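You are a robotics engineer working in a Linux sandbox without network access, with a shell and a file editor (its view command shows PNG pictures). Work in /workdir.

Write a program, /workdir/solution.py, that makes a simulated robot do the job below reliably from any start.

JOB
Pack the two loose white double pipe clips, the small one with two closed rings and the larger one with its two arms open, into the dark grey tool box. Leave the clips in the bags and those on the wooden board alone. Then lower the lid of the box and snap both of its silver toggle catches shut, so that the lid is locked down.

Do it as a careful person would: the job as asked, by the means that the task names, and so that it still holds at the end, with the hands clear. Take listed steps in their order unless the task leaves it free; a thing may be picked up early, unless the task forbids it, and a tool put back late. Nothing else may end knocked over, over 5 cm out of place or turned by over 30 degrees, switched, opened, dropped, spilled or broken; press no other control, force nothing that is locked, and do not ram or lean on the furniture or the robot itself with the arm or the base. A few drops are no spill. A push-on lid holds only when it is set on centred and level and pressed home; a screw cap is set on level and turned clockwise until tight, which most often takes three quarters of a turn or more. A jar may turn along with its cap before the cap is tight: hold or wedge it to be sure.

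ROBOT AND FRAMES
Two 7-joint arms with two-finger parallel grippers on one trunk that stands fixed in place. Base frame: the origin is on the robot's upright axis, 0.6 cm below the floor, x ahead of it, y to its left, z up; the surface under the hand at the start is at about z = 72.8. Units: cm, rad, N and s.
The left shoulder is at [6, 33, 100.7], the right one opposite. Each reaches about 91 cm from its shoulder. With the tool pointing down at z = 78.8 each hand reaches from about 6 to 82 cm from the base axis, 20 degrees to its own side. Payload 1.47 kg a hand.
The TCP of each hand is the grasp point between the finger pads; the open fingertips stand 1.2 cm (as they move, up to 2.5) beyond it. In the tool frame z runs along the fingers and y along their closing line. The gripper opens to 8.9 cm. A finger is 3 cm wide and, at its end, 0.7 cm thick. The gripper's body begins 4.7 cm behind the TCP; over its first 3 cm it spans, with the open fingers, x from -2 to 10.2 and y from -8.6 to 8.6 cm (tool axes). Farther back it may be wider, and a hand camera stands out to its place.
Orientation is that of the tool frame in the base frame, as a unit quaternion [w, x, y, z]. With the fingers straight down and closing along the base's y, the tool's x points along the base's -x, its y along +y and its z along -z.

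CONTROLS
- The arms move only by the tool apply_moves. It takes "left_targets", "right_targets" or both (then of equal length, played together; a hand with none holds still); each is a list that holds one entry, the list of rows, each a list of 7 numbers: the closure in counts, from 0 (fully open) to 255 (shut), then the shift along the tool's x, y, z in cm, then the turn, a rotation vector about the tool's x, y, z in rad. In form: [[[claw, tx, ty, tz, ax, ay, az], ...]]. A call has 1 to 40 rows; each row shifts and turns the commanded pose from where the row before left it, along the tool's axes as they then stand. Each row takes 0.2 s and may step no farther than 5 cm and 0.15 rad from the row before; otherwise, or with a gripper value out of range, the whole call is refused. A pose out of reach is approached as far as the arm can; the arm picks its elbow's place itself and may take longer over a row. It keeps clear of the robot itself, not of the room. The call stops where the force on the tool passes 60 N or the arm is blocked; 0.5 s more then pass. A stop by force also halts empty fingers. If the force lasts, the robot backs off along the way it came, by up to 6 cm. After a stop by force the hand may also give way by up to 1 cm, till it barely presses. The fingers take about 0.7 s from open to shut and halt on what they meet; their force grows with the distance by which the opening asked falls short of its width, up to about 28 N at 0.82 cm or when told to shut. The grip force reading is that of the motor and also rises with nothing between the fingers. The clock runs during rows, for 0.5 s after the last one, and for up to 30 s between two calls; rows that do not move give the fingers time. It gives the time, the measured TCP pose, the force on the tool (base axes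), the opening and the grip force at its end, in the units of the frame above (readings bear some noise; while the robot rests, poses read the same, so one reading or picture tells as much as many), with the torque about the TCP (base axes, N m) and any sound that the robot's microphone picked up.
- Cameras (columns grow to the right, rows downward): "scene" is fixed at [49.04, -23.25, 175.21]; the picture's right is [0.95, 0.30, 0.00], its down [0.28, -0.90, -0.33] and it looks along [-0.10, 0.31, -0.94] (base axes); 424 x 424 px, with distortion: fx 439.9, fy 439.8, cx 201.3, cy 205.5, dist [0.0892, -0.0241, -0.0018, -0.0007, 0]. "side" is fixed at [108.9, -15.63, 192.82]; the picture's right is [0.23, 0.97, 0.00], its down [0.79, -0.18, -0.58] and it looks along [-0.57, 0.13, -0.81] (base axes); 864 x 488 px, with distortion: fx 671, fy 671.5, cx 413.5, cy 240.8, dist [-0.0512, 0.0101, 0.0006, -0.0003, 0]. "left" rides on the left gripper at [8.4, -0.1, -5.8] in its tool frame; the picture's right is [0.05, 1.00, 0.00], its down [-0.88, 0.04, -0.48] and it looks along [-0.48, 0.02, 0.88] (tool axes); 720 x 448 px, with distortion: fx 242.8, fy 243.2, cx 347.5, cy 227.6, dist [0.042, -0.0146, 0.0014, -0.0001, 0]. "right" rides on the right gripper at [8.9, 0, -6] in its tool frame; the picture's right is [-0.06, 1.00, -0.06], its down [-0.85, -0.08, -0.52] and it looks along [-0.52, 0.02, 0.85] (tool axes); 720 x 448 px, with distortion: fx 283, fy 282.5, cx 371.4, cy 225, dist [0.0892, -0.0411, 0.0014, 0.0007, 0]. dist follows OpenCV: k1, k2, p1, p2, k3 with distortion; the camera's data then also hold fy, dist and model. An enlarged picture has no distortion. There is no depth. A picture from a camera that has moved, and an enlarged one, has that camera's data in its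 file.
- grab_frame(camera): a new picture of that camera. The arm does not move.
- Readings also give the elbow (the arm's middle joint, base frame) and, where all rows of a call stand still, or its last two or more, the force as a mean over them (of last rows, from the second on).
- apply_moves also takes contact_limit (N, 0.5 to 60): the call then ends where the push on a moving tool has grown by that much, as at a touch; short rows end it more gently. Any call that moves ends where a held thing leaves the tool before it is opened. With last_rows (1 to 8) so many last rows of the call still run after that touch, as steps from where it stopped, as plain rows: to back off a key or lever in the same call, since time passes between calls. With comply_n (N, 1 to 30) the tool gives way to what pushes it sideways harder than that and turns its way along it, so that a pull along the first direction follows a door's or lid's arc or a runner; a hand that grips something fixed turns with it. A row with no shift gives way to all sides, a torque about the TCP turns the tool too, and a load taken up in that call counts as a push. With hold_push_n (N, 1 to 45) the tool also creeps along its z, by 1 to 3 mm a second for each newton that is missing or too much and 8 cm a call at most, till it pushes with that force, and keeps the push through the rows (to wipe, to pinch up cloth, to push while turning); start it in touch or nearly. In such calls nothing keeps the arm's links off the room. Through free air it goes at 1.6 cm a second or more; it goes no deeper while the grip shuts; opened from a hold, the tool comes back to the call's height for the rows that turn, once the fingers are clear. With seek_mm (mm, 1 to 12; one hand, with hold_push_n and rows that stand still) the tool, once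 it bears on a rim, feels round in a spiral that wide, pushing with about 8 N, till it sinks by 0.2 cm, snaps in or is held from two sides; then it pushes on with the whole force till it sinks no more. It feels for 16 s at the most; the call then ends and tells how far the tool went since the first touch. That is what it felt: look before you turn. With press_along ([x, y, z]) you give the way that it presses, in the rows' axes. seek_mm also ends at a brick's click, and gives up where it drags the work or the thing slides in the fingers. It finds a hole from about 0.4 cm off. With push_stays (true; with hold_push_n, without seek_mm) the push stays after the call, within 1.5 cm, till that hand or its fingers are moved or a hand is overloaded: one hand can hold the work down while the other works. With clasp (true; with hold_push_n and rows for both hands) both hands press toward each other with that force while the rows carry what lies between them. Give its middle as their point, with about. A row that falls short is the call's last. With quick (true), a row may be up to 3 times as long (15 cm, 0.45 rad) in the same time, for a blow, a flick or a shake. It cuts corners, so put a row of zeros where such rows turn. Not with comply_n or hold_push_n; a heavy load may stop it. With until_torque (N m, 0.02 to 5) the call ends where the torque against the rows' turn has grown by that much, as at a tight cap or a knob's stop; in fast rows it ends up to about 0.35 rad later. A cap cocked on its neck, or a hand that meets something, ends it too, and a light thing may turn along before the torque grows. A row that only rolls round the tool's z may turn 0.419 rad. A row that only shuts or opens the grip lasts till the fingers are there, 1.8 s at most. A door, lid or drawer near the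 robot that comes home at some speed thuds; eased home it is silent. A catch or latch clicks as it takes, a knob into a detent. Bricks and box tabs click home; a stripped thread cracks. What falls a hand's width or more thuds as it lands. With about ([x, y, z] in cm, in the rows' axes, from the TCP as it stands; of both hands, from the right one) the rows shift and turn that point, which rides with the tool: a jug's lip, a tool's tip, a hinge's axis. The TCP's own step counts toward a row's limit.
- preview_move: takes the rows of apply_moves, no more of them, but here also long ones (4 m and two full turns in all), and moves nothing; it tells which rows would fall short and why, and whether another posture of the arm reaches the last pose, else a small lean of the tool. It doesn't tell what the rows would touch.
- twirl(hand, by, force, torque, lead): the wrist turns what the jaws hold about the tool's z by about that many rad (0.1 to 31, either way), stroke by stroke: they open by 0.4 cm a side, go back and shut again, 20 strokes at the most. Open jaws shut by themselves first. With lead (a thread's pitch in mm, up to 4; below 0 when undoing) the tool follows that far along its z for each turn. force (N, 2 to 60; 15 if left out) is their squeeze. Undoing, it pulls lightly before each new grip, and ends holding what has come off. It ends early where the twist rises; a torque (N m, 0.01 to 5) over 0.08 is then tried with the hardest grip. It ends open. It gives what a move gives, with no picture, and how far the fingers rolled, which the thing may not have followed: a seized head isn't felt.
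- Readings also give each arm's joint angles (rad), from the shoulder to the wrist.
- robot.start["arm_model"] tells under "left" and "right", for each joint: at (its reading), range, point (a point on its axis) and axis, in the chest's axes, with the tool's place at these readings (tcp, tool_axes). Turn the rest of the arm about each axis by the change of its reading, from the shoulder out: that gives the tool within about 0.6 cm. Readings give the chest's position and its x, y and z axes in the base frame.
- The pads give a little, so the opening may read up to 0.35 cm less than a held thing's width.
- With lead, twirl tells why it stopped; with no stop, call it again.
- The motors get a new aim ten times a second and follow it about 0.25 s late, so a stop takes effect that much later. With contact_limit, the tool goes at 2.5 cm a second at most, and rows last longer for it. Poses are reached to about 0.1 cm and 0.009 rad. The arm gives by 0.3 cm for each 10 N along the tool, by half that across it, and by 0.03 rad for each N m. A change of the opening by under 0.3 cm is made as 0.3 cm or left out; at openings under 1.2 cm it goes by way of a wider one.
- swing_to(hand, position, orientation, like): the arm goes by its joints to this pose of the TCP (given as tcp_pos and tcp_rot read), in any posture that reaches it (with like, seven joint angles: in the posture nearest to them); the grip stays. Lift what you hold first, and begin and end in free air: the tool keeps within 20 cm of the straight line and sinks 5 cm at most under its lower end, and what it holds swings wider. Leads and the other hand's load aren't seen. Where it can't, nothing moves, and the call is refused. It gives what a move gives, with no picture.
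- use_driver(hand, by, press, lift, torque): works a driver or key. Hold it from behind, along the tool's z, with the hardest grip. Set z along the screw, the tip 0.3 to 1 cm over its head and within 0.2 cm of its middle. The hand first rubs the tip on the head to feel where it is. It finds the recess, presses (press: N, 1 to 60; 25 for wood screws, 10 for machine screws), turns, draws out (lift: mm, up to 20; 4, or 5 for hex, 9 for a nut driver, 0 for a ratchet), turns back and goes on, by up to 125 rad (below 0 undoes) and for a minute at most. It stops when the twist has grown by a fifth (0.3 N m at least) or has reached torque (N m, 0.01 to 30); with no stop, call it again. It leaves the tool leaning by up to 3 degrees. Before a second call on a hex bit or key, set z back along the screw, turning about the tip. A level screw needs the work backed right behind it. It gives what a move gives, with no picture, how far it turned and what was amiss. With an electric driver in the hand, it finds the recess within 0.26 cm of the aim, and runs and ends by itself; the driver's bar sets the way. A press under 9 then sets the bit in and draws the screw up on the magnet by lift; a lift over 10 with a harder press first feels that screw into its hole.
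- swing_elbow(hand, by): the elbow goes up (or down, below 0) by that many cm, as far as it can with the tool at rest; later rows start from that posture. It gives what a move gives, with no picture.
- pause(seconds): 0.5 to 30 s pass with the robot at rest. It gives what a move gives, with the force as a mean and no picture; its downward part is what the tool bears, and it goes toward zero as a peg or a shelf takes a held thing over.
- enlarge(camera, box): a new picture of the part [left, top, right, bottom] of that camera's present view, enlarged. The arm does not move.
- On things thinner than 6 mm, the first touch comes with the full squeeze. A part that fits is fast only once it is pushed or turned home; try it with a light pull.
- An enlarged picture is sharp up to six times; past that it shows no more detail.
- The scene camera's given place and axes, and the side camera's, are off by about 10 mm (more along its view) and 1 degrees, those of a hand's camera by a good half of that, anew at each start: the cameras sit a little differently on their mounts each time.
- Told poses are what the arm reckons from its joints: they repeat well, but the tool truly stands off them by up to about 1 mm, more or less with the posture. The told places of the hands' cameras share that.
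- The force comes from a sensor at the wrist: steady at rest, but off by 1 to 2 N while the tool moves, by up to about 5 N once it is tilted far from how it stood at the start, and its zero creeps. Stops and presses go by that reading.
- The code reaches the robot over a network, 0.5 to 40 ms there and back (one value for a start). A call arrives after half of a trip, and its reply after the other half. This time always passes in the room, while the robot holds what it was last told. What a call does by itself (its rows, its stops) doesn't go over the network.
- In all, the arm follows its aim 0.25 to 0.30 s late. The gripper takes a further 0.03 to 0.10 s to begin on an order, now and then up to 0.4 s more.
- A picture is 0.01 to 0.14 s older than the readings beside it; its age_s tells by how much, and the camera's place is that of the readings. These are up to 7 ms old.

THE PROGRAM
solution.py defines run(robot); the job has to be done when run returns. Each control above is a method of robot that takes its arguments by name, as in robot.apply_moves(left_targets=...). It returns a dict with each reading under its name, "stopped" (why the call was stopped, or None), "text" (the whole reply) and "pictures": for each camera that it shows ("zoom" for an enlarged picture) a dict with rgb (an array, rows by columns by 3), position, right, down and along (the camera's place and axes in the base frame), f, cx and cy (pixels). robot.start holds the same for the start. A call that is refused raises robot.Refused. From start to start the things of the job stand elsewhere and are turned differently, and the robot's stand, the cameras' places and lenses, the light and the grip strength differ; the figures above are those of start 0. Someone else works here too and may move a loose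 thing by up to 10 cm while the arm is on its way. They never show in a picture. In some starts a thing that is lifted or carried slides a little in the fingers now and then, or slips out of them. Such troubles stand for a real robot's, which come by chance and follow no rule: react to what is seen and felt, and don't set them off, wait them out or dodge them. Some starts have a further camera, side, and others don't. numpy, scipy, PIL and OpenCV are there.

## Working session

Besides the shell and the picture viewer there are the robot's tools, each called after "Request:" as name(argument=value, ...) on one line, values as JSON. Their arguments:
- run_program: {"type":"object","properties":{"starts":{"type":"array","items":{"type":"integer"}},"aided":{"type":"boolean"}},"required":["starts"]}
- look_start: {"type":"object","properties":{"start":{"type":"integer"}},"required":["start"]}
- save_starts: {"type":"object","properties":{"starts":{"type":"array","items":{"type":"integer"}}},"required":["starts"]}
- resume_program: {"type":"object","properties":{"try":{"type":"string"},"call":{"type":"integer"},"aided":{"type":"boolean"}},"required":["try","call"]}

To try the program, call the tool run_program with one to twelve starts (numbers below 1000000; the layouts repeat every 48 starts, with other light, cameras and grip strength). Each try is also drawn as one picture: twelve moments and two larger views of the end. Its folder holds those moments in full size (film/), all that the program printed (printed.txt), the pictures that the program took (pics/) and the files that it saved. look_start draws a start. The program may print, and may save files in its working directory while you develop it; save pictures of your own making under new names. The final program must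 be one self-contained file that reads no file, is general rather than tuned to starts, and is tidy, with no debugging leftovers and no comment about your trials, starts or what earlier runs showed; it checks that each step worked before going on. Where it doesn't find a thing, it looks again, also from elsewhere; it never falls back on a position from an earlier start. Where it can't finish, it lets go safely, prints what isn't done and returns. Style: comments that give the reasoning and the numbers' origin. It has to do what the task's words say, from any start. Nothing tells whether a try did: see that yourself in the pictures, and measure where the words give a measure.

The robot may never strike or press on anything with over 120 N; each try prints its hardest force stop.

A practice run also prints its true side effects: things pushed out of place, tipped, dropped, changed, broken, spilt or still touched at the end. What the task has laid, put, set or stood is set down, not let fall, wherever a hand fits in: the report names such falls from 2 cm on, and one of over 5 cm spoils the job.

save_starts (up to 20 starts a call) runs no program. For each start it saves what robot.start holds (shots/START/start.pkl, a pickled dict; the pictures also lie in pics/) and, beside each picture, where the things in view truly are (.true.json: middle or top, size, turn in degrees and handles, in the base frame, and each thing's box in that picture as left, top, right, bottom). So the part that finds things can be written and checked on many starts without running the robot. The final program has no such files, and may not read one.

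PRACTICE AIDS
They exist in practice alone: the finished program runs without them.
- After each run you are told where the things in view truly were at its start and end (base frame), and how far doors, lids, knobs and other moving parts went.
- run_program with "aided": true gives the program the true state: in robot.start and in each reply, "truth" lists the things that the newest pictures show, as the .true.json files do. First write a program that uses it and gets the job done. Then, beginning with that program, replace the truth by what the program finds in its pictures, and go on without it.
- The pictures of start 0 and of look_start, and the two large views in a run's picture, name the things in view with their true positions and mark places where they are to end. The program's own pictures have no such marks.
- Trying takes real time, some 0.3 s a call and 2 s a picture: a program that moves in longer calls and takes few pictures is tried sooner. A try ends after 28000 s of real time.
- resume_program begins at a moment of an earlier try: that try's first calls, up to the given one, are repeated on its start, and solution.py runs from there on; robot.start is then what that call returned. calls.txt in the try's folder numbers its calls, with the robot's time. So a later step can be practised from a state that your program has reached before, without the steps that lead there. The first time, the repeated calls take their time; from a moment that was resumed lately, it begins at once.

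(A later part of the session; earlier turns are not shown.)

Request:
run_program(starts=[0,5,35], aided=true)

```text
start 0: the program ran to its end; ended at 264 s after 132 calls; force stops 0; side effects: none; picture: runs/010_start0/film.png
truly, at the start (base frame, cm): small double pipe clip middle [56.5, -10.6, 73.5], turned -84.0 degrees; tool box top [52.2, 15.1, 73.2], turned -83.0 degrees; large double pipe clip middle [42.8, -20.5, 73.5], turned 75.0 degrees; tool box lid middle [69.7, 17.3, 95.1], turned to 105.0 degrees (shut 0.0, open 105.0); left tool box catch middle [37.2, 24.6, 82.6], turned to 80.0 degrees (shut 0.0, open 80.0); right tool box catch middle [40.1, 2.1, 82.6], turned to 80.0 degrees (shut 0.0, open 80.0)
truly, at the end (base frame, cm): small double pipe clip middle [57.5, 10.6, 73.9], turned -43.0 degrees; tool box top [56.0, 15.3, 73.2], turned -71.0 degrees; large double pipe clip middle [54.3, 20.2, 73.9], turned -71.0 degrees; tool box lid middle [55.6, 15.1, 89.5], turned to -0.0 degrees (shut 0.0, open 105.0); left tool box catch middle [39.4, 21.6, 82.6], turned to 80.0 degrees (shut 0.0, open 80.0); right tool box catch middle [48.8, 0.8, 85.4], turned to 3.9 degrees (shut 0.0, open 80.0); tool box middle [56.0, 15.3, 79.0], turned -71.0 degrees; small loose clip left lid middle [57.1, 12.8, 73.9], turned to -0.0 degrees (shut 0.0, open 150.0); small loose clip right lid middle [59.7, 10.4, 73.9], turned to -0.0 degrees (shut 0.0, open 150.0); large loose clip right lid middle [57.5, 18.3, 73.9], turned to 70.0 degrees (shut 0.0, open 150.0); large clip jaw middle [55.4, 19.9, 73.9], turned to -5.0 degrees (shut -5.0, open 20.0); large clip jaw middle [55.0, 21.1, 73.9], turned to -5.0 degrees (shut -5.0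, open 20.0); large loose clip left lid middle [55.3, 24.1, 73.9], turned to 97.0 degrees (shut 0.0, open 150.0); waste pipe adaptor middle [56.3, -26.8, 75.0], turned -50.0 degrees; wide waste pipe middle [66.1, 25.1, 74.8], turned -76.0 degrees; clear pipe clip bag middle [76.3, -8.9, 75.8], turned -91.0 degrees
truly, parts that move: tool box lid turns from 0 (shut) to 105 (open) degrees: 105 at the start, -0 to 105 on the way, -0 at the end; left tool box catch turns from 0 (shut) to 80 (open) degrees: 80 at the start, 80 to 80 on the way, 80 at the end; right tool box catch turns from 0 (shut) to 80 (open) degrees: 80 at the start, 3.1 to 80 on the way, 3.9 at the end; small loose clip right lid turns from 0 (shut) to 150 (open) degrees: -0 at the start, -0 to -0 on the way, -0 at the end; small loose clip left lid turns from 0 (shut) to 150 (open) degrees: -0 at the start, -0 to -0 on the way, -0 at the end; large loose clip right lid turns from 0 (shut) to 150 (open) degrees: 70 at the start, 70 to 70 on the way, 70 at the end; large clip jaw turns from -5 (shut) to 20 (open) degrees: -5 at the start, -5 to -5 on the way, -5 at the end; large clip jaw turns from -5 (shut) to 20 (open) degrees: -5 at the start, -5 to -5 on the way, -5 at the end
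Trying again: a catch did not click.
Trying again: a catch did not click.
Not finished: a catch did not click.

start 5: the program ran to its end; ended at 269 s after 132 calls; force stops 0; side effects: tool box was pushed out of place; picture: runs/010_start5/film.png
truly, at the start (base frame, cm): small double pipe clip middle [60.2, -30.4, 71.8], turned -173.0 degrees; tool box top [51.8, 18.4, 71.6], turned -93.0 degrees; large double pipe clip middle [51.6, -30.3, 71.9], turned 106.0 degrees; tool box lid middle [67.9, 17.7, 92.1], turned to 105.0 degrees (shut 0.0, open 105.0); left tool box catch middle [40.0, 29.0, 80.9], turned to 80.0 degrees (shut 0.0, open 80.0); right tool box catch middle [39.1, 8.9, 80.9], turned to 80.0 degrees (shut 0.0, open 80.0)
truly, at the end (base frame, cm): small double pipe clip middle [58.7, 12.4, 72.2], turned -109.0 degrees; tool box top [57.2, 20.2, 71.6], turned -79.0 degrees; large double pipe clip middle [58.4, 22.9, 72.3], turned 131.0 degrees; tool box lid middle [56.8, 20.1, 87.6], turned to -0.0 degrees (shut 0.0, open 105.0); left tool box catch middle [43.1, 27.7, 80.9], turned to 80.0 degrees (shut 0.0, open 80.0); right tool box catch middle [49.1, 8.3, 83.6], turned to 3.9 degrees (shut 0.0, open 80.0); tool box middle [57.2, 20.2, 77.3], turned -79.0 degrees; small loose clip right lid middle [59.5, 10.3, 72.2], turned to -0.0 degrees (shut 0.0, open 150.0); small loose clip left lid middle [60.7, 13.6, 72.2], turned to -0.0 degrees (shut 0.0, open 150.0); large loose clip right lid middle [54.8, 23.4, 72.3], turned to 68.5 degrees (shut 0.0, open 150.0); large loose clip left lid middle [58.9, 18.9, 72.3], turned to 97.0 degrees (shut 0.0, open 150.0); large clip jaw middle [57.3, 22.7, 72.3],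 turned to -5.0 degrees (shut -5.0, open 20.0); wide waste pipe middle [71.0, 16.8, 73.2], turned -83.0 degrees; front right small clip lid middle [69.0, 35.6, 75.3], turned to -0.0 degrees (shut 0.0, open 150.0); back right small clip lid middle [72.7, 35.8, 75.3], turned to -0.0 degrees (shut 0.0, open 150.0)
truly, parts that move: tool box lid turns from 0 (shut) to 105 (open) degrees: 105 at the start, -0 to 105 on the way, -0 at the end; left tool box catch turns from 0 (shut) to 80 (open) degrees: 80 at the start, 80 to 80 on the way, 80 at the end; right tool box catch turns from 0 (shut) to 80 (open) degrees: 80 at the start, 3.6 to 80 on the way, 3.9 at the end; large loose clip left lid turns from 0 (shut) to 150 (open) degrees: 97 at the start, 97 to 97 on the way, 97 at the end; large loose clip right lid turns from 0 (shut) to 150 (open) degrees: 70 at the start, 68.5 to 70 on the way, 68.5 at the end; large clip jaw turns from -5 (shut) to 20 (open) degrees: -5 at the start, -5 to -5 on the way, -5 at the end; large clip jaw turns from -5 (shut) to 20 (open) degrees: -5 at the start, -5 to -5 on the way, -5 at the end; small loose clip right lid turns from 0 (shut) to 150 (open) degrees: -0 at the start, -0 to -0 on the way, -0 at the end
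Trying again: a catch did not click.
Trying again: a catch did not click.
Not finished: a catch did not click.

start 35: the program ran to its end; ended at 272 s after 104 calls; force stops 0; side effects: tool box was pushed out of place; clip bag clear was pushed out of place; picture: runs/010_start35/film.png
truly, at the start (base frame, cm): small double pipe clip middle [62.2, -33.2, 79.7], turned 60.0 degrees; tool box top [65.5, 12.2, 79.4], turned -90.0 degrees; large double pipe clip middle [53.3, -24.3, 79.8], turned 84.0 degrees; tool box lid middle [84.6, 12.3, 102.2], turned to 105.0 degrees (shut 0.0, open 105.0); left tool box catch middle [50.8, 24.6, 88.6], turned to 80.0 degrees (shut 0.0, open 80.0); right tool box catch middle [51.0, -0.5, 88.6], turned to 80.0 degrees (shut 0.0, open 80.0)
truly, at the end (base frame, cm): small double pipe clip middle [70.3, -5.4, 80.1], turned -18.0 degrees; tool box top [71.2, 6.8, 79.4], turned -79.0 degrees; large double pipe clip middle [68.5, 6.2, 80.2], turned -20.0 degrees; tool box lid middle [70.7, 6.7, 95.4], turned to -0.0 degrees (shut 0.0, open 105.0); left tool box catch middle [54.4, 16.3, 88.6], turned to 80.0 degrees (shut 0.0, open 80.0); right tool box catch middle [59.2, -8.3, 88.6], turned to 80.0 degrees (shut 0.0, open 80.0)
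truly, parts that move: tool box lid turns from 0 (shut) to 105 (open) degrees: 105 at the start, -0 to 105 on the way, -0 at the end; left tool box catch turns from 0 (shut) to 80 (open) degrees: 80 at the start, 80 to 80 on the way, 80 at the end; right tool box catch turns from 0 (shut) to 80 (open) degrees: 80 at the start, 80 to 80 on the way, 80 at the end; small loose clip left lid turns from 0 (shut) to 150 (open) degrees: -0 at the start, -0 to -0 on the way, -0 at the end; small clip jaw turns from -5 (shut) to 20 (open) degrees: -5 at the start, -5 to -5 on the way, -5 at the end; small loose clip right lid turns from 0 (shut) to 150 (open) degrees: -0 at the start, -0 to -0 on the way, -0 at the end; large loose clip left lid turns from 0 (shut) to 150 (open) degrees: 97 at the start, 97 to 97 on the way, 97 at the end; large clip jaw turns from -5 (shut) to 20 (open) degrees: -5 at the start, -5 to -3.1 on the way, -3.1 at the end
Trying again: the tool box was lost from sight.
Trying again: the tool box was lost from sight.
Not finished: the tool box was lost from sight.
```

```bash
cd /workdir && grep -v "/aim/go\|picture\|raise_elbow" runs/010_start0/log.txt | head -72 | sed 's/  */ /g' | cut -c1-190; echo; grep -A100 "work_lid" runs/010_start35/log.txt | grep -v "/aim/go\|picture [a-z]* $\|raise_elbow" | sed 's/  */ /g' | cut -c1-200 | head -32
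```

```text
{'S': ((56.5, -10.6, 73.5), -84.0, 0), 'B': ((52.2, 15.1), -83.0, None), 'L': ((42.8, -20.5, 73.5), 75.0, 0), 'lid': 105.0, 'cl': 80.0, 'cr': 80.0}
4 t8 survey/aim L 27 [ 40.78 34.66 119.34] F [ 0.3 -0.1 -0.4] op 8.89 
6 t12 survey/aim R 21 [ 44.33 -4.88 117.91] F [-0.2 -0.1 -0.3] op 8.89 
8 t15 survey/aim R 8 [ 40.74 -33.72 118.86] F [-0.3 0.4 -0.2] op 8.89 
10 t17 survey/aim L 6 [ 47.03 13.72 119.36] F [-0.1 -0.2 0.3] op 8.89 B=((52.2, 15.1), -83.0, 0)
 > calibrate 72.93070910623345 (2.4s)
 > find_open_box [ 52.2 15.15 7.3 40.72 12.58 104.49] z72.93 sup 0.85 (4.4s)
12 t27 look_down/park/aim L 9 [ 35.28 41.12 118.99] F [-0.2 0.1 -0.1] op 8.89 B=((52.2, 15.1), -83.0, None)
14 t30 find_clip/look_down/aim R 10 [ 51.25 -12.93 91.84] F [0.1 0.2 0. ] op 8.89 
 > match_clips small flat [ 56.76 -10.61 72.93] yaw -85 len 6.0 like 0.91 con 0.84 (0.6s)
16 t35 pack/pick/approach_clip R 15 [ 56.42 -10.98 92.4 ] F [-0.2 0.1 0. ] op 8.89 
 > approach_clip w 2.60 cost 0.84 z [ 0.15 0.14 -0.98] x [ 0.11 -0.99 -0.13] (0.3s)
17 t36 pack/pick R 2 [ 56.45 -10.93 84.88] F [0.1 0.2 0.3] op 8.89 
 > match_clips small flat [ 56.85 -10.72 72.93] yaw -85 len 6.3 like 0.81 con 0.84 (0.2s)
19 t38 pack/pick/grip R 1 [ 56.4 -10.96 84.86] F [-0.1 0. 0. ] op 4.37 
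20 t39 pack/pick/feel R 2 [ 56.46 -10.92 82.36] F [ 0. 0. -0.1] op 4.37 
21 t44 pack/pick/feel R 29 [ 56.46 -11.02 75.74] F [-0.5 0.1 0.6] op 4.37 STOP:stopped in row 25 (right hand): the force on 
 > feel -0.14 (0.0s)
22 t45 pack/pick R 1 [ 56.52 -11.01 75.94] F [-0.2 0.2 -0.1] op 4.37 
 > calibrate 72.78287083578994 (3.0s)
 > learn_table [ 52.23 15.2 7.35 40.71 12.52 104.52] z72.79 sup 0.00 (3.1s)
23 t48 pack/pick/grip R 1 [ 56.51 -11.01 75.97] F [-0.2 0.3 0.9] op 2.73 S=((56.5, -10.6, 73.5), -85.0, 2)
24 t50 pack/pick R 7 [ 56.32 -11.03 92.44] F [ 0.2 0.2 -0.3] op 2.73 S=((56.3, -10.6, 90.0), -85.0, 2)
25 t52 pack/set_down R 6 [52.7 9.69 92.87] F [ 0.1 -0.1 -0.5] op 2.73 S=((52.5, 10.1, 90.4), -54.0, 2) B=((52.2, 15.1), -83.0, 0)
 > refit_box [ 52.35 15.09 7.37 40.71 12.52 104.67] z72.79 sup 0.87 (0.1s)
28 t54 pack/set_down/feel R 5 [52.78 9.7 83. ] F [ 0. -0.1 0.1] op 2.73 S=((52.6, 10.0, 80.5), -54.0, 2) B=((52.2, 15.1), -83.0, None) B=((52.2, 15.1), -83.0, 0)
29 t60 pack/set_down/feel R 37 [52.82 9.79 76.38] F [-0.3 0. 0.5] op 2.73 STOP:stopped in row 30 (right hand): the force on S=((52.6, 10.1, 73.9), -54.0, 2) B=((52.2, 15.1), -83.0, None) B=(
 > feel -0.01 (0.0s)
30 t61 pack/set_down R 1 [52.8 9.77 76.49] F [-0.1 0. -0.1] op 2.73 S=((52.6, 10.1, 74.0), -54.0, 2) B=((52.2, 15.1), -83.0, None) B=((52.2, 15.1), -83.0, 0)
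31 t62 pack/set_down/grip R 1 [52.8 9.76 76.48] F [-0.1 0.1 -0.1] op 4.02 S=((52.6, 10.2, 73.9), -55.0, 0) B=((52.2, 15.1), -83.0, None) B=((52.2, 15.1), -83.0, 0)
32 t64 pack/set_down R 7 [52.64 9.81 92.9 ] F [-0.2 0.2 -0.1] op 4.02 B=((52.2, 15.1), -83.0, None) B=((52.2, 15.1), -83.0, 0)
33 t65 pack/set_down/grip R 1 [52.64 9.81 92.89] F [-0.1 0.2 -0.1] op 8.89 B=((52.2, 15.1), -83.0, None) B=((52.2, 15.1), -83.0, 0)
 > match_clips small flat [52.81 10.33 73.21] yaw -55 len 6.0 like 0.87 con 0.65 (0.5s)
35 t71 find_clip/look_down/aim R 16 [ 40.14 -25.94 91.75] F [-0.1 0.4 -0.1] op 8.89 B=((52.2, 15.1), -83.0, None)
 > match_clips large flat [ 42.78 -20.51 72.79] yaw 75 len 6.5 like 0.76 con 0.82 (1.1s)
37 t74 pack/pick/approach_clip R 4 [ 42.86 -20.53 91.72] F [0.4 0.4 0.1] op 8.89 
 > approach_clip w 2.79 cost 0.00 z [ 0. 0. -1.] x [0.26 0.97 0. ] (0.3s)
38 t75 pack/pick R 2 [ 42.81 -20.55 84.19] F [0.2 0.1 0.3] op 8.89 
 > match_clips large flat [ 42.82 -20.55 72.79] yaw 75 len 6.2 like 0.58 con 0.73 (0.4s)
40 t77 pack/pick/grip R 1 [ 42.8 -20.57 84.2 ] F [-0.1 -0.1 0.1] op 4.6 
41 t78 pack/pick/feel R 2 [ 42.82 -20.56 81.62] F [0.1 0.1 0.1] op 4.6 
42 t83 pack/pick/feel R 29 [ 42.9 -20.62 75.14] F [ 0.1 -0.1 0.4] op 4.6 STOP:stopped in row 22 (right hand): the force on 
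 > feel 0.04 (0.0s)
43 t84 pack/pick R 1 [ 42.72 -20.55 75.45] F [ 0.1 -0.3 -0.3] op 4.6 
44 t85 pack/pick/grip R 1 [ 42.7 -20.56 75.54] F [ 0. -0.1 -0.1] op 2.77 
45 t87 pack/pick R 7 [ 42.7 -20.57 91.66] F [ 0. -0.1 -0.2] op 2.77 L=((42.8, -20.5, 89.6), 75.0, 0)
46 t92 pack/set_down R 21 [51.63 20.06 92.59] F [ 0. -0.1 0. ] op 2.73 L=((51.5, 20.1, 90.5), -83.0, 0) B=((52.2, 15.1), -83.0, 0)
 > refit_box [ 52.3 15.13 7.15 40.71 12.53 104.53] z72.79 sup 0.88 (0.1s)
49 t94 pack/set_down/feel R 5 [51.63 20.11 82.43] F [ 0.1 -0.2 0. ] op 2.77 B=((52.2, 15.1), -83.0, None) L=((51.5, 20.1, 80.4), -82.0, 0) B=((52.2, 15.1), -83.0, 0)
50 t100 pack/set_down/feel R 37 [51.68 20.18 75.96] F [-0.1 0. 0.3] op 2.77 STOP:stopped in row 28 (right hand): the force on B=((52.2, 15.1), -83.0, None) L=((51.5, 20.2, 73.9), -82.0, 0) B
 > feel 0.04 (0.0s)
51 t101 pack/set_down R 1 [51.54 20.11 76.04] F [-0.2 0.1 -0.4] op 2.77 B=((52.2, 15.1), -83.0, None) L=((51.4, 20.1, 74.0), -82.0, 0) B=((52.2, 15.1), -83.0, 0)
52 t102 pack/set_down/grip R 1 [51.66 20.17 76.05] F [-0.2 0.2 -0.2] op 4.13 B=((52.2, 15.1), -83.0, None) L=((51.5, 20.2, 73.9), -82.0, 0) B=((52.2, 15.1), -83.0, 0)
53 t104 pack/set_down R 7 [51.46 20.01 92.42] F [-0.2 -0.1 0.2] op 4.13 B=((52.2, 15.1), -83.0, None) B=((52.2, 15.1), -83.0, 0)
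54 t106 pack/set_down/grip R 1 [51.46 20.01 92.41] F [-0.2 -0.1 0.1] op 8.89 B=((52.2, 15.1), -83.0, None) B=((52.2, 15.1), -83.0, 0)
 > match_clips large flat [51.65 20.22 73.21] yaw -85 len 6.5 like 0.90 con 0.65 (0.7s)
56 t108 lower_lid/inspect_box/aim L 3 [ 36.76 32.45 118.82] F [ 0.3 0.1 -0.2] op 8.89 B=((52.2, 15.1), -83.0, None) B=((52.2, 15.1), -83.0, 0)
57 t112 lower_lid/inspect_box/aim R 17 [ 37.2 -7.74 116.48] F [ 0.1 0.1 -0.4] op 8.89 B=((52.2, 15.1), -83.0, None)
 > refit_box [ 52.26 15.28 7.37 40.72 12.52 104.54] z72.79 sup 0.94 (0.1s)
60 t113 work_lid/park/aim L 3 [ 35.26 41.09 118.84] F [ 0.2 -0.1 -0.2] op 8.89 
61 t118 lower_lid/work_lid R 23 [ 73.04 -8.2 100.93] F [-0.6 0.4 -0.4] op 8.89 
 > refit_box [ 52.35 15.13 7.24 40.72 12.52 104.5 ] z72.79 sup 0.87 (0.1s)
64 t119 lower_lid/work_lid/grip R 1 [ 73.04 -8.19 100.95] F [-0.8 0.4 -0.3] op 8.89 
65 t122 lower_lid/work_lid R 3 [ 72.35 -2.17 100.95] F [-0.5 0.3 -0.2] op 8.89 B=((52.2, 15.1), -83.0, 0)
66 t124 lower_lid/work_lid/grip R 1 [ 72.36 -2.2 100.92] F [-1.4 0. -0.1] op 5.54 B=((52.2, 15.1), -83.0, None) B=((52.2, 15.1), -83.0, 0)
67 t136 lower_lid/work_lid R 23 [49.72 -5.13 91.91] F [-0.6 -1.7 -2.4] op 5.5 S=((52.6, 10.1, 73.9), -55.0, 0) B=((52.2, 15.1), -83.0, None) L=((51.5, 20.1, 73.9), -82.0, 0) lid=13.1 B=((52.
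68 t137 lower_lid/work_lid/grip R 1 [49.65 -4.99 91.74] F [-1.1 0.6 -3.9] op 6.12 B=((52.2, 15.1), -83.0, None) lid=11.6 B=((52.2, 15.1), -83.0, 0)
69 t142 lower_lid/work_lid R 19 [49.4 -9.1 92.75] F [-0.4 0.3 -0.2] op 8.89 HEARD:click B=((52.2, 15.0), -83.0, None) lid=-0.0 B=((52.2, 15.0), -83.0, 0)
70 t143 lower_lid/inspect_box/aim L 3 [ 36.81 32.57 118.82] F [ 0.1 0.2 -0.1] op 8.89 B=((52.2, 15.0), -83.0, None) B=((52.2, 15.0), -83.0, 0)
71 t146 lower_lid/inspect_box/aim R 9 [ 37.39 -7.66 116.74] F [ 0. 0.1 -0.5] op 8.89 B=((52.2, 15.0), -83.0, None)
 > refit_box [52.05 15.09 7.11 41.23 12.52 -0.82] z72.79 sup 0.71 (0.1s)
74 t149 press_lid/park/aim R 10 [ 34.24 -39.39 120.99] F [-0.4 0. -0.2] op 8.89 

59 t110 work_lid/park/aim L 5 [ 37.95 40.57 124.23] F [-0.1 0.1 -0.7] op 8.88 
60 t112 lower_lid/work_lid R 9 [ 78.35 -9.62 114.17] F [-0.5 1.4 0.9] op 8.88 B=((65.5, 12.2), -90.0, 0)
61 work_lid/box_has_stayed/picture left B=((65.5, 12.2), -90.0, None) B=((65.5, 12.2), -90.0, 0)
62 work_lid/box_has_stayed/picture right B=((65.5, 12.2), -90.0, None) B=((65.5, 12.2), -90.0, 0)
 > refit_box [ 65.47 12.32 0.42 44.69 12.31 105.1 ] z79.04 sup 0.66 (0.1s)
63 t114 lower_lid/work_lid/grip R 1 [ 78.34 -9.67 114.21] F [-0.1 1. 0.7] op 3.0 B=((65.5, 12.2), -90.0, None) B=((65.5, 12.2), -90.0, 0)
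64 t117 lower_lid/work_lid R 4 [ 82.23 -9.69 109.74] F [-0.3 1.2 0.6] op 3.0 B=((65.5, 12.2), -90.0, None) B=((65.5, 12.2), -90.0, 0)
65 t118 lower_lid/work_lid/grip R 1 [ 82.3 -9.67 109.74] F [-0.5 -0.2 1.3] op 0.72 B=((65.5, 12.2), -90.0, None) B=((65.5, 12.2), -90.0, 0)
66 t124 lower_lid/work_lid R 10 [ 69.31 -9.72 108.64] F [-0.3 -0.4 3.4] op 0.68 S=((62.5, 0.7, 80.1), -29.0, 0) B=((65.5, 12.2), -90.0, None) L=((62.9, 12.3, 80.2), -30.0, 0) lid=65.5 B=((65.5, 12.2),
67 t125 lower_lid/work_lid/grip R 1 [ 69.36 -9.62 108.49] F [-1.4 2.3 1.5] op 2.96 S=((62.6, 0.7, 80.1), -29.0, 0) B=((65.5, 12.2), -90.0, None) lid=58.4 B=((65.5, 12.2), -90.0, 0)
68 t128 lower_lid/work_lid R 4 [ 63.54 -9.67 109.39] F [ 1.9 2.2 -3.8] op 2.96 S=((57.6, 1.3, 80.1), -39.0, 0) B=((62.5, 12.2), -99.0, None) L=((59.9, 12.6, 80.2), -40.0, 0) lid=60.7 B=((62.5, 12.2), 
69 t130 lower_lid/inspect_box/aim L 4 [ 50.68 31.31 124.13] F [-0.3 0.1 -0.6] op 8.88 S=((57.5, 1.3, 80.1), -39.0, 0) B=((62.4, 12.1), -99.0, None) lid=61.0 B=((62.4, 12.1), -99.0, 0)
70 t134 lower_lid/inspect_box/aim R 17 [ 51.12 -8.49 122.72] F [-0.4 0.9 0.8] op 2.96 HEARD:click S=((70.3, -5.4, 80.1), -18.0, 0) B=((71.2, 6.8), -79.0, None) L=((68.5, 6.2, 80.2), -20.0, 0) lid=-0.0
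 > refit_box [71.65 4.76 11.39 44.7 16.06 59.01] z79.04 sup 0.44 (10.5s)
73 t147 lower_lid/inspect_box/aim L 3 [ 42.78 34.99 119.36] F [-0.2 0.3 -0.6] op 8.88 
74 t148 lower_lid/inspect_box/aim R 3 [ 43.19 -12.49 117.26] F [-0.1 1.4 1.2] op 2.96 
 > refit_box [70.96 6.6 10.78 45.65 12.31 59.41] z79.04 sup 0.38 (13.8s)
77 t164 lower_lid/inspect_box/aim L 6 [ 60.37 30.81 132.55] F [ 0.2 0.5 -0.3] op 8.88 
78 t167 lower_lid/inspect_box/aim R 7 [ 60.58 -7.71 131.23] F [-0.3 0.7 0.7] op 2.96 
 > refit_box [70.95 6.59 10.9 45.68 12.31 59.06] z79.04 sup 0.37 (16.7s)
## Trying again: the tool box was lost from sight.
81 t186 lower_lid/inspect_box/aim L 4 [ 50.74 31.17 124.19] F [ 0.2 0.3 -0.5] op 8.88 
82 t187 lower_lid/inspect_box/aim R 4 [ 51.1 -8.46 122.55] F [0. 1.1 1. ] op 2.96 
 > refit_box [72.09 4.71 11.7 44.7 15.77 58.84] z79.04 sup 0.45 (11.5s)
85 t200 lower_lid/inspect_box/aim L 3 [ 42.73 34.94 119.33] F [ 0.3 0.1 -0.6] op 8.88 
86 t201 lower_lid/inspect_box/aim R 3 [ 43.21 -12.45 117.23] F [0. 1.3 1.1] op 2.96 
 > refit_box [70.99 6.6 10.98 45.68 12.31 59.48] z79.04 sup 0.35 (14.1s)
89 t217 lower_lid/inspect_box/aim L 6 [ 60.39 30.87 132.53] F [ 0. -0.1 0. ] op 8.88 
90 t219 lower_lid/inspect_box/aim R 7 [ 60.55 -7.69 131.23] F [-0.3 0.5 1. ] op 2.96 
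 > refit_box [70.94 6.58 10.96 45.64 12.3 59.16] z79.04 sup 0.37 (18.3s)
## Trying again: the tool box was lost from sight.
93 t239 lower_lid/inspect_box/aim L 4 [ 50.66 31.24 124.15] F [-0.1 0.4 -0.1] op 8.88 
```

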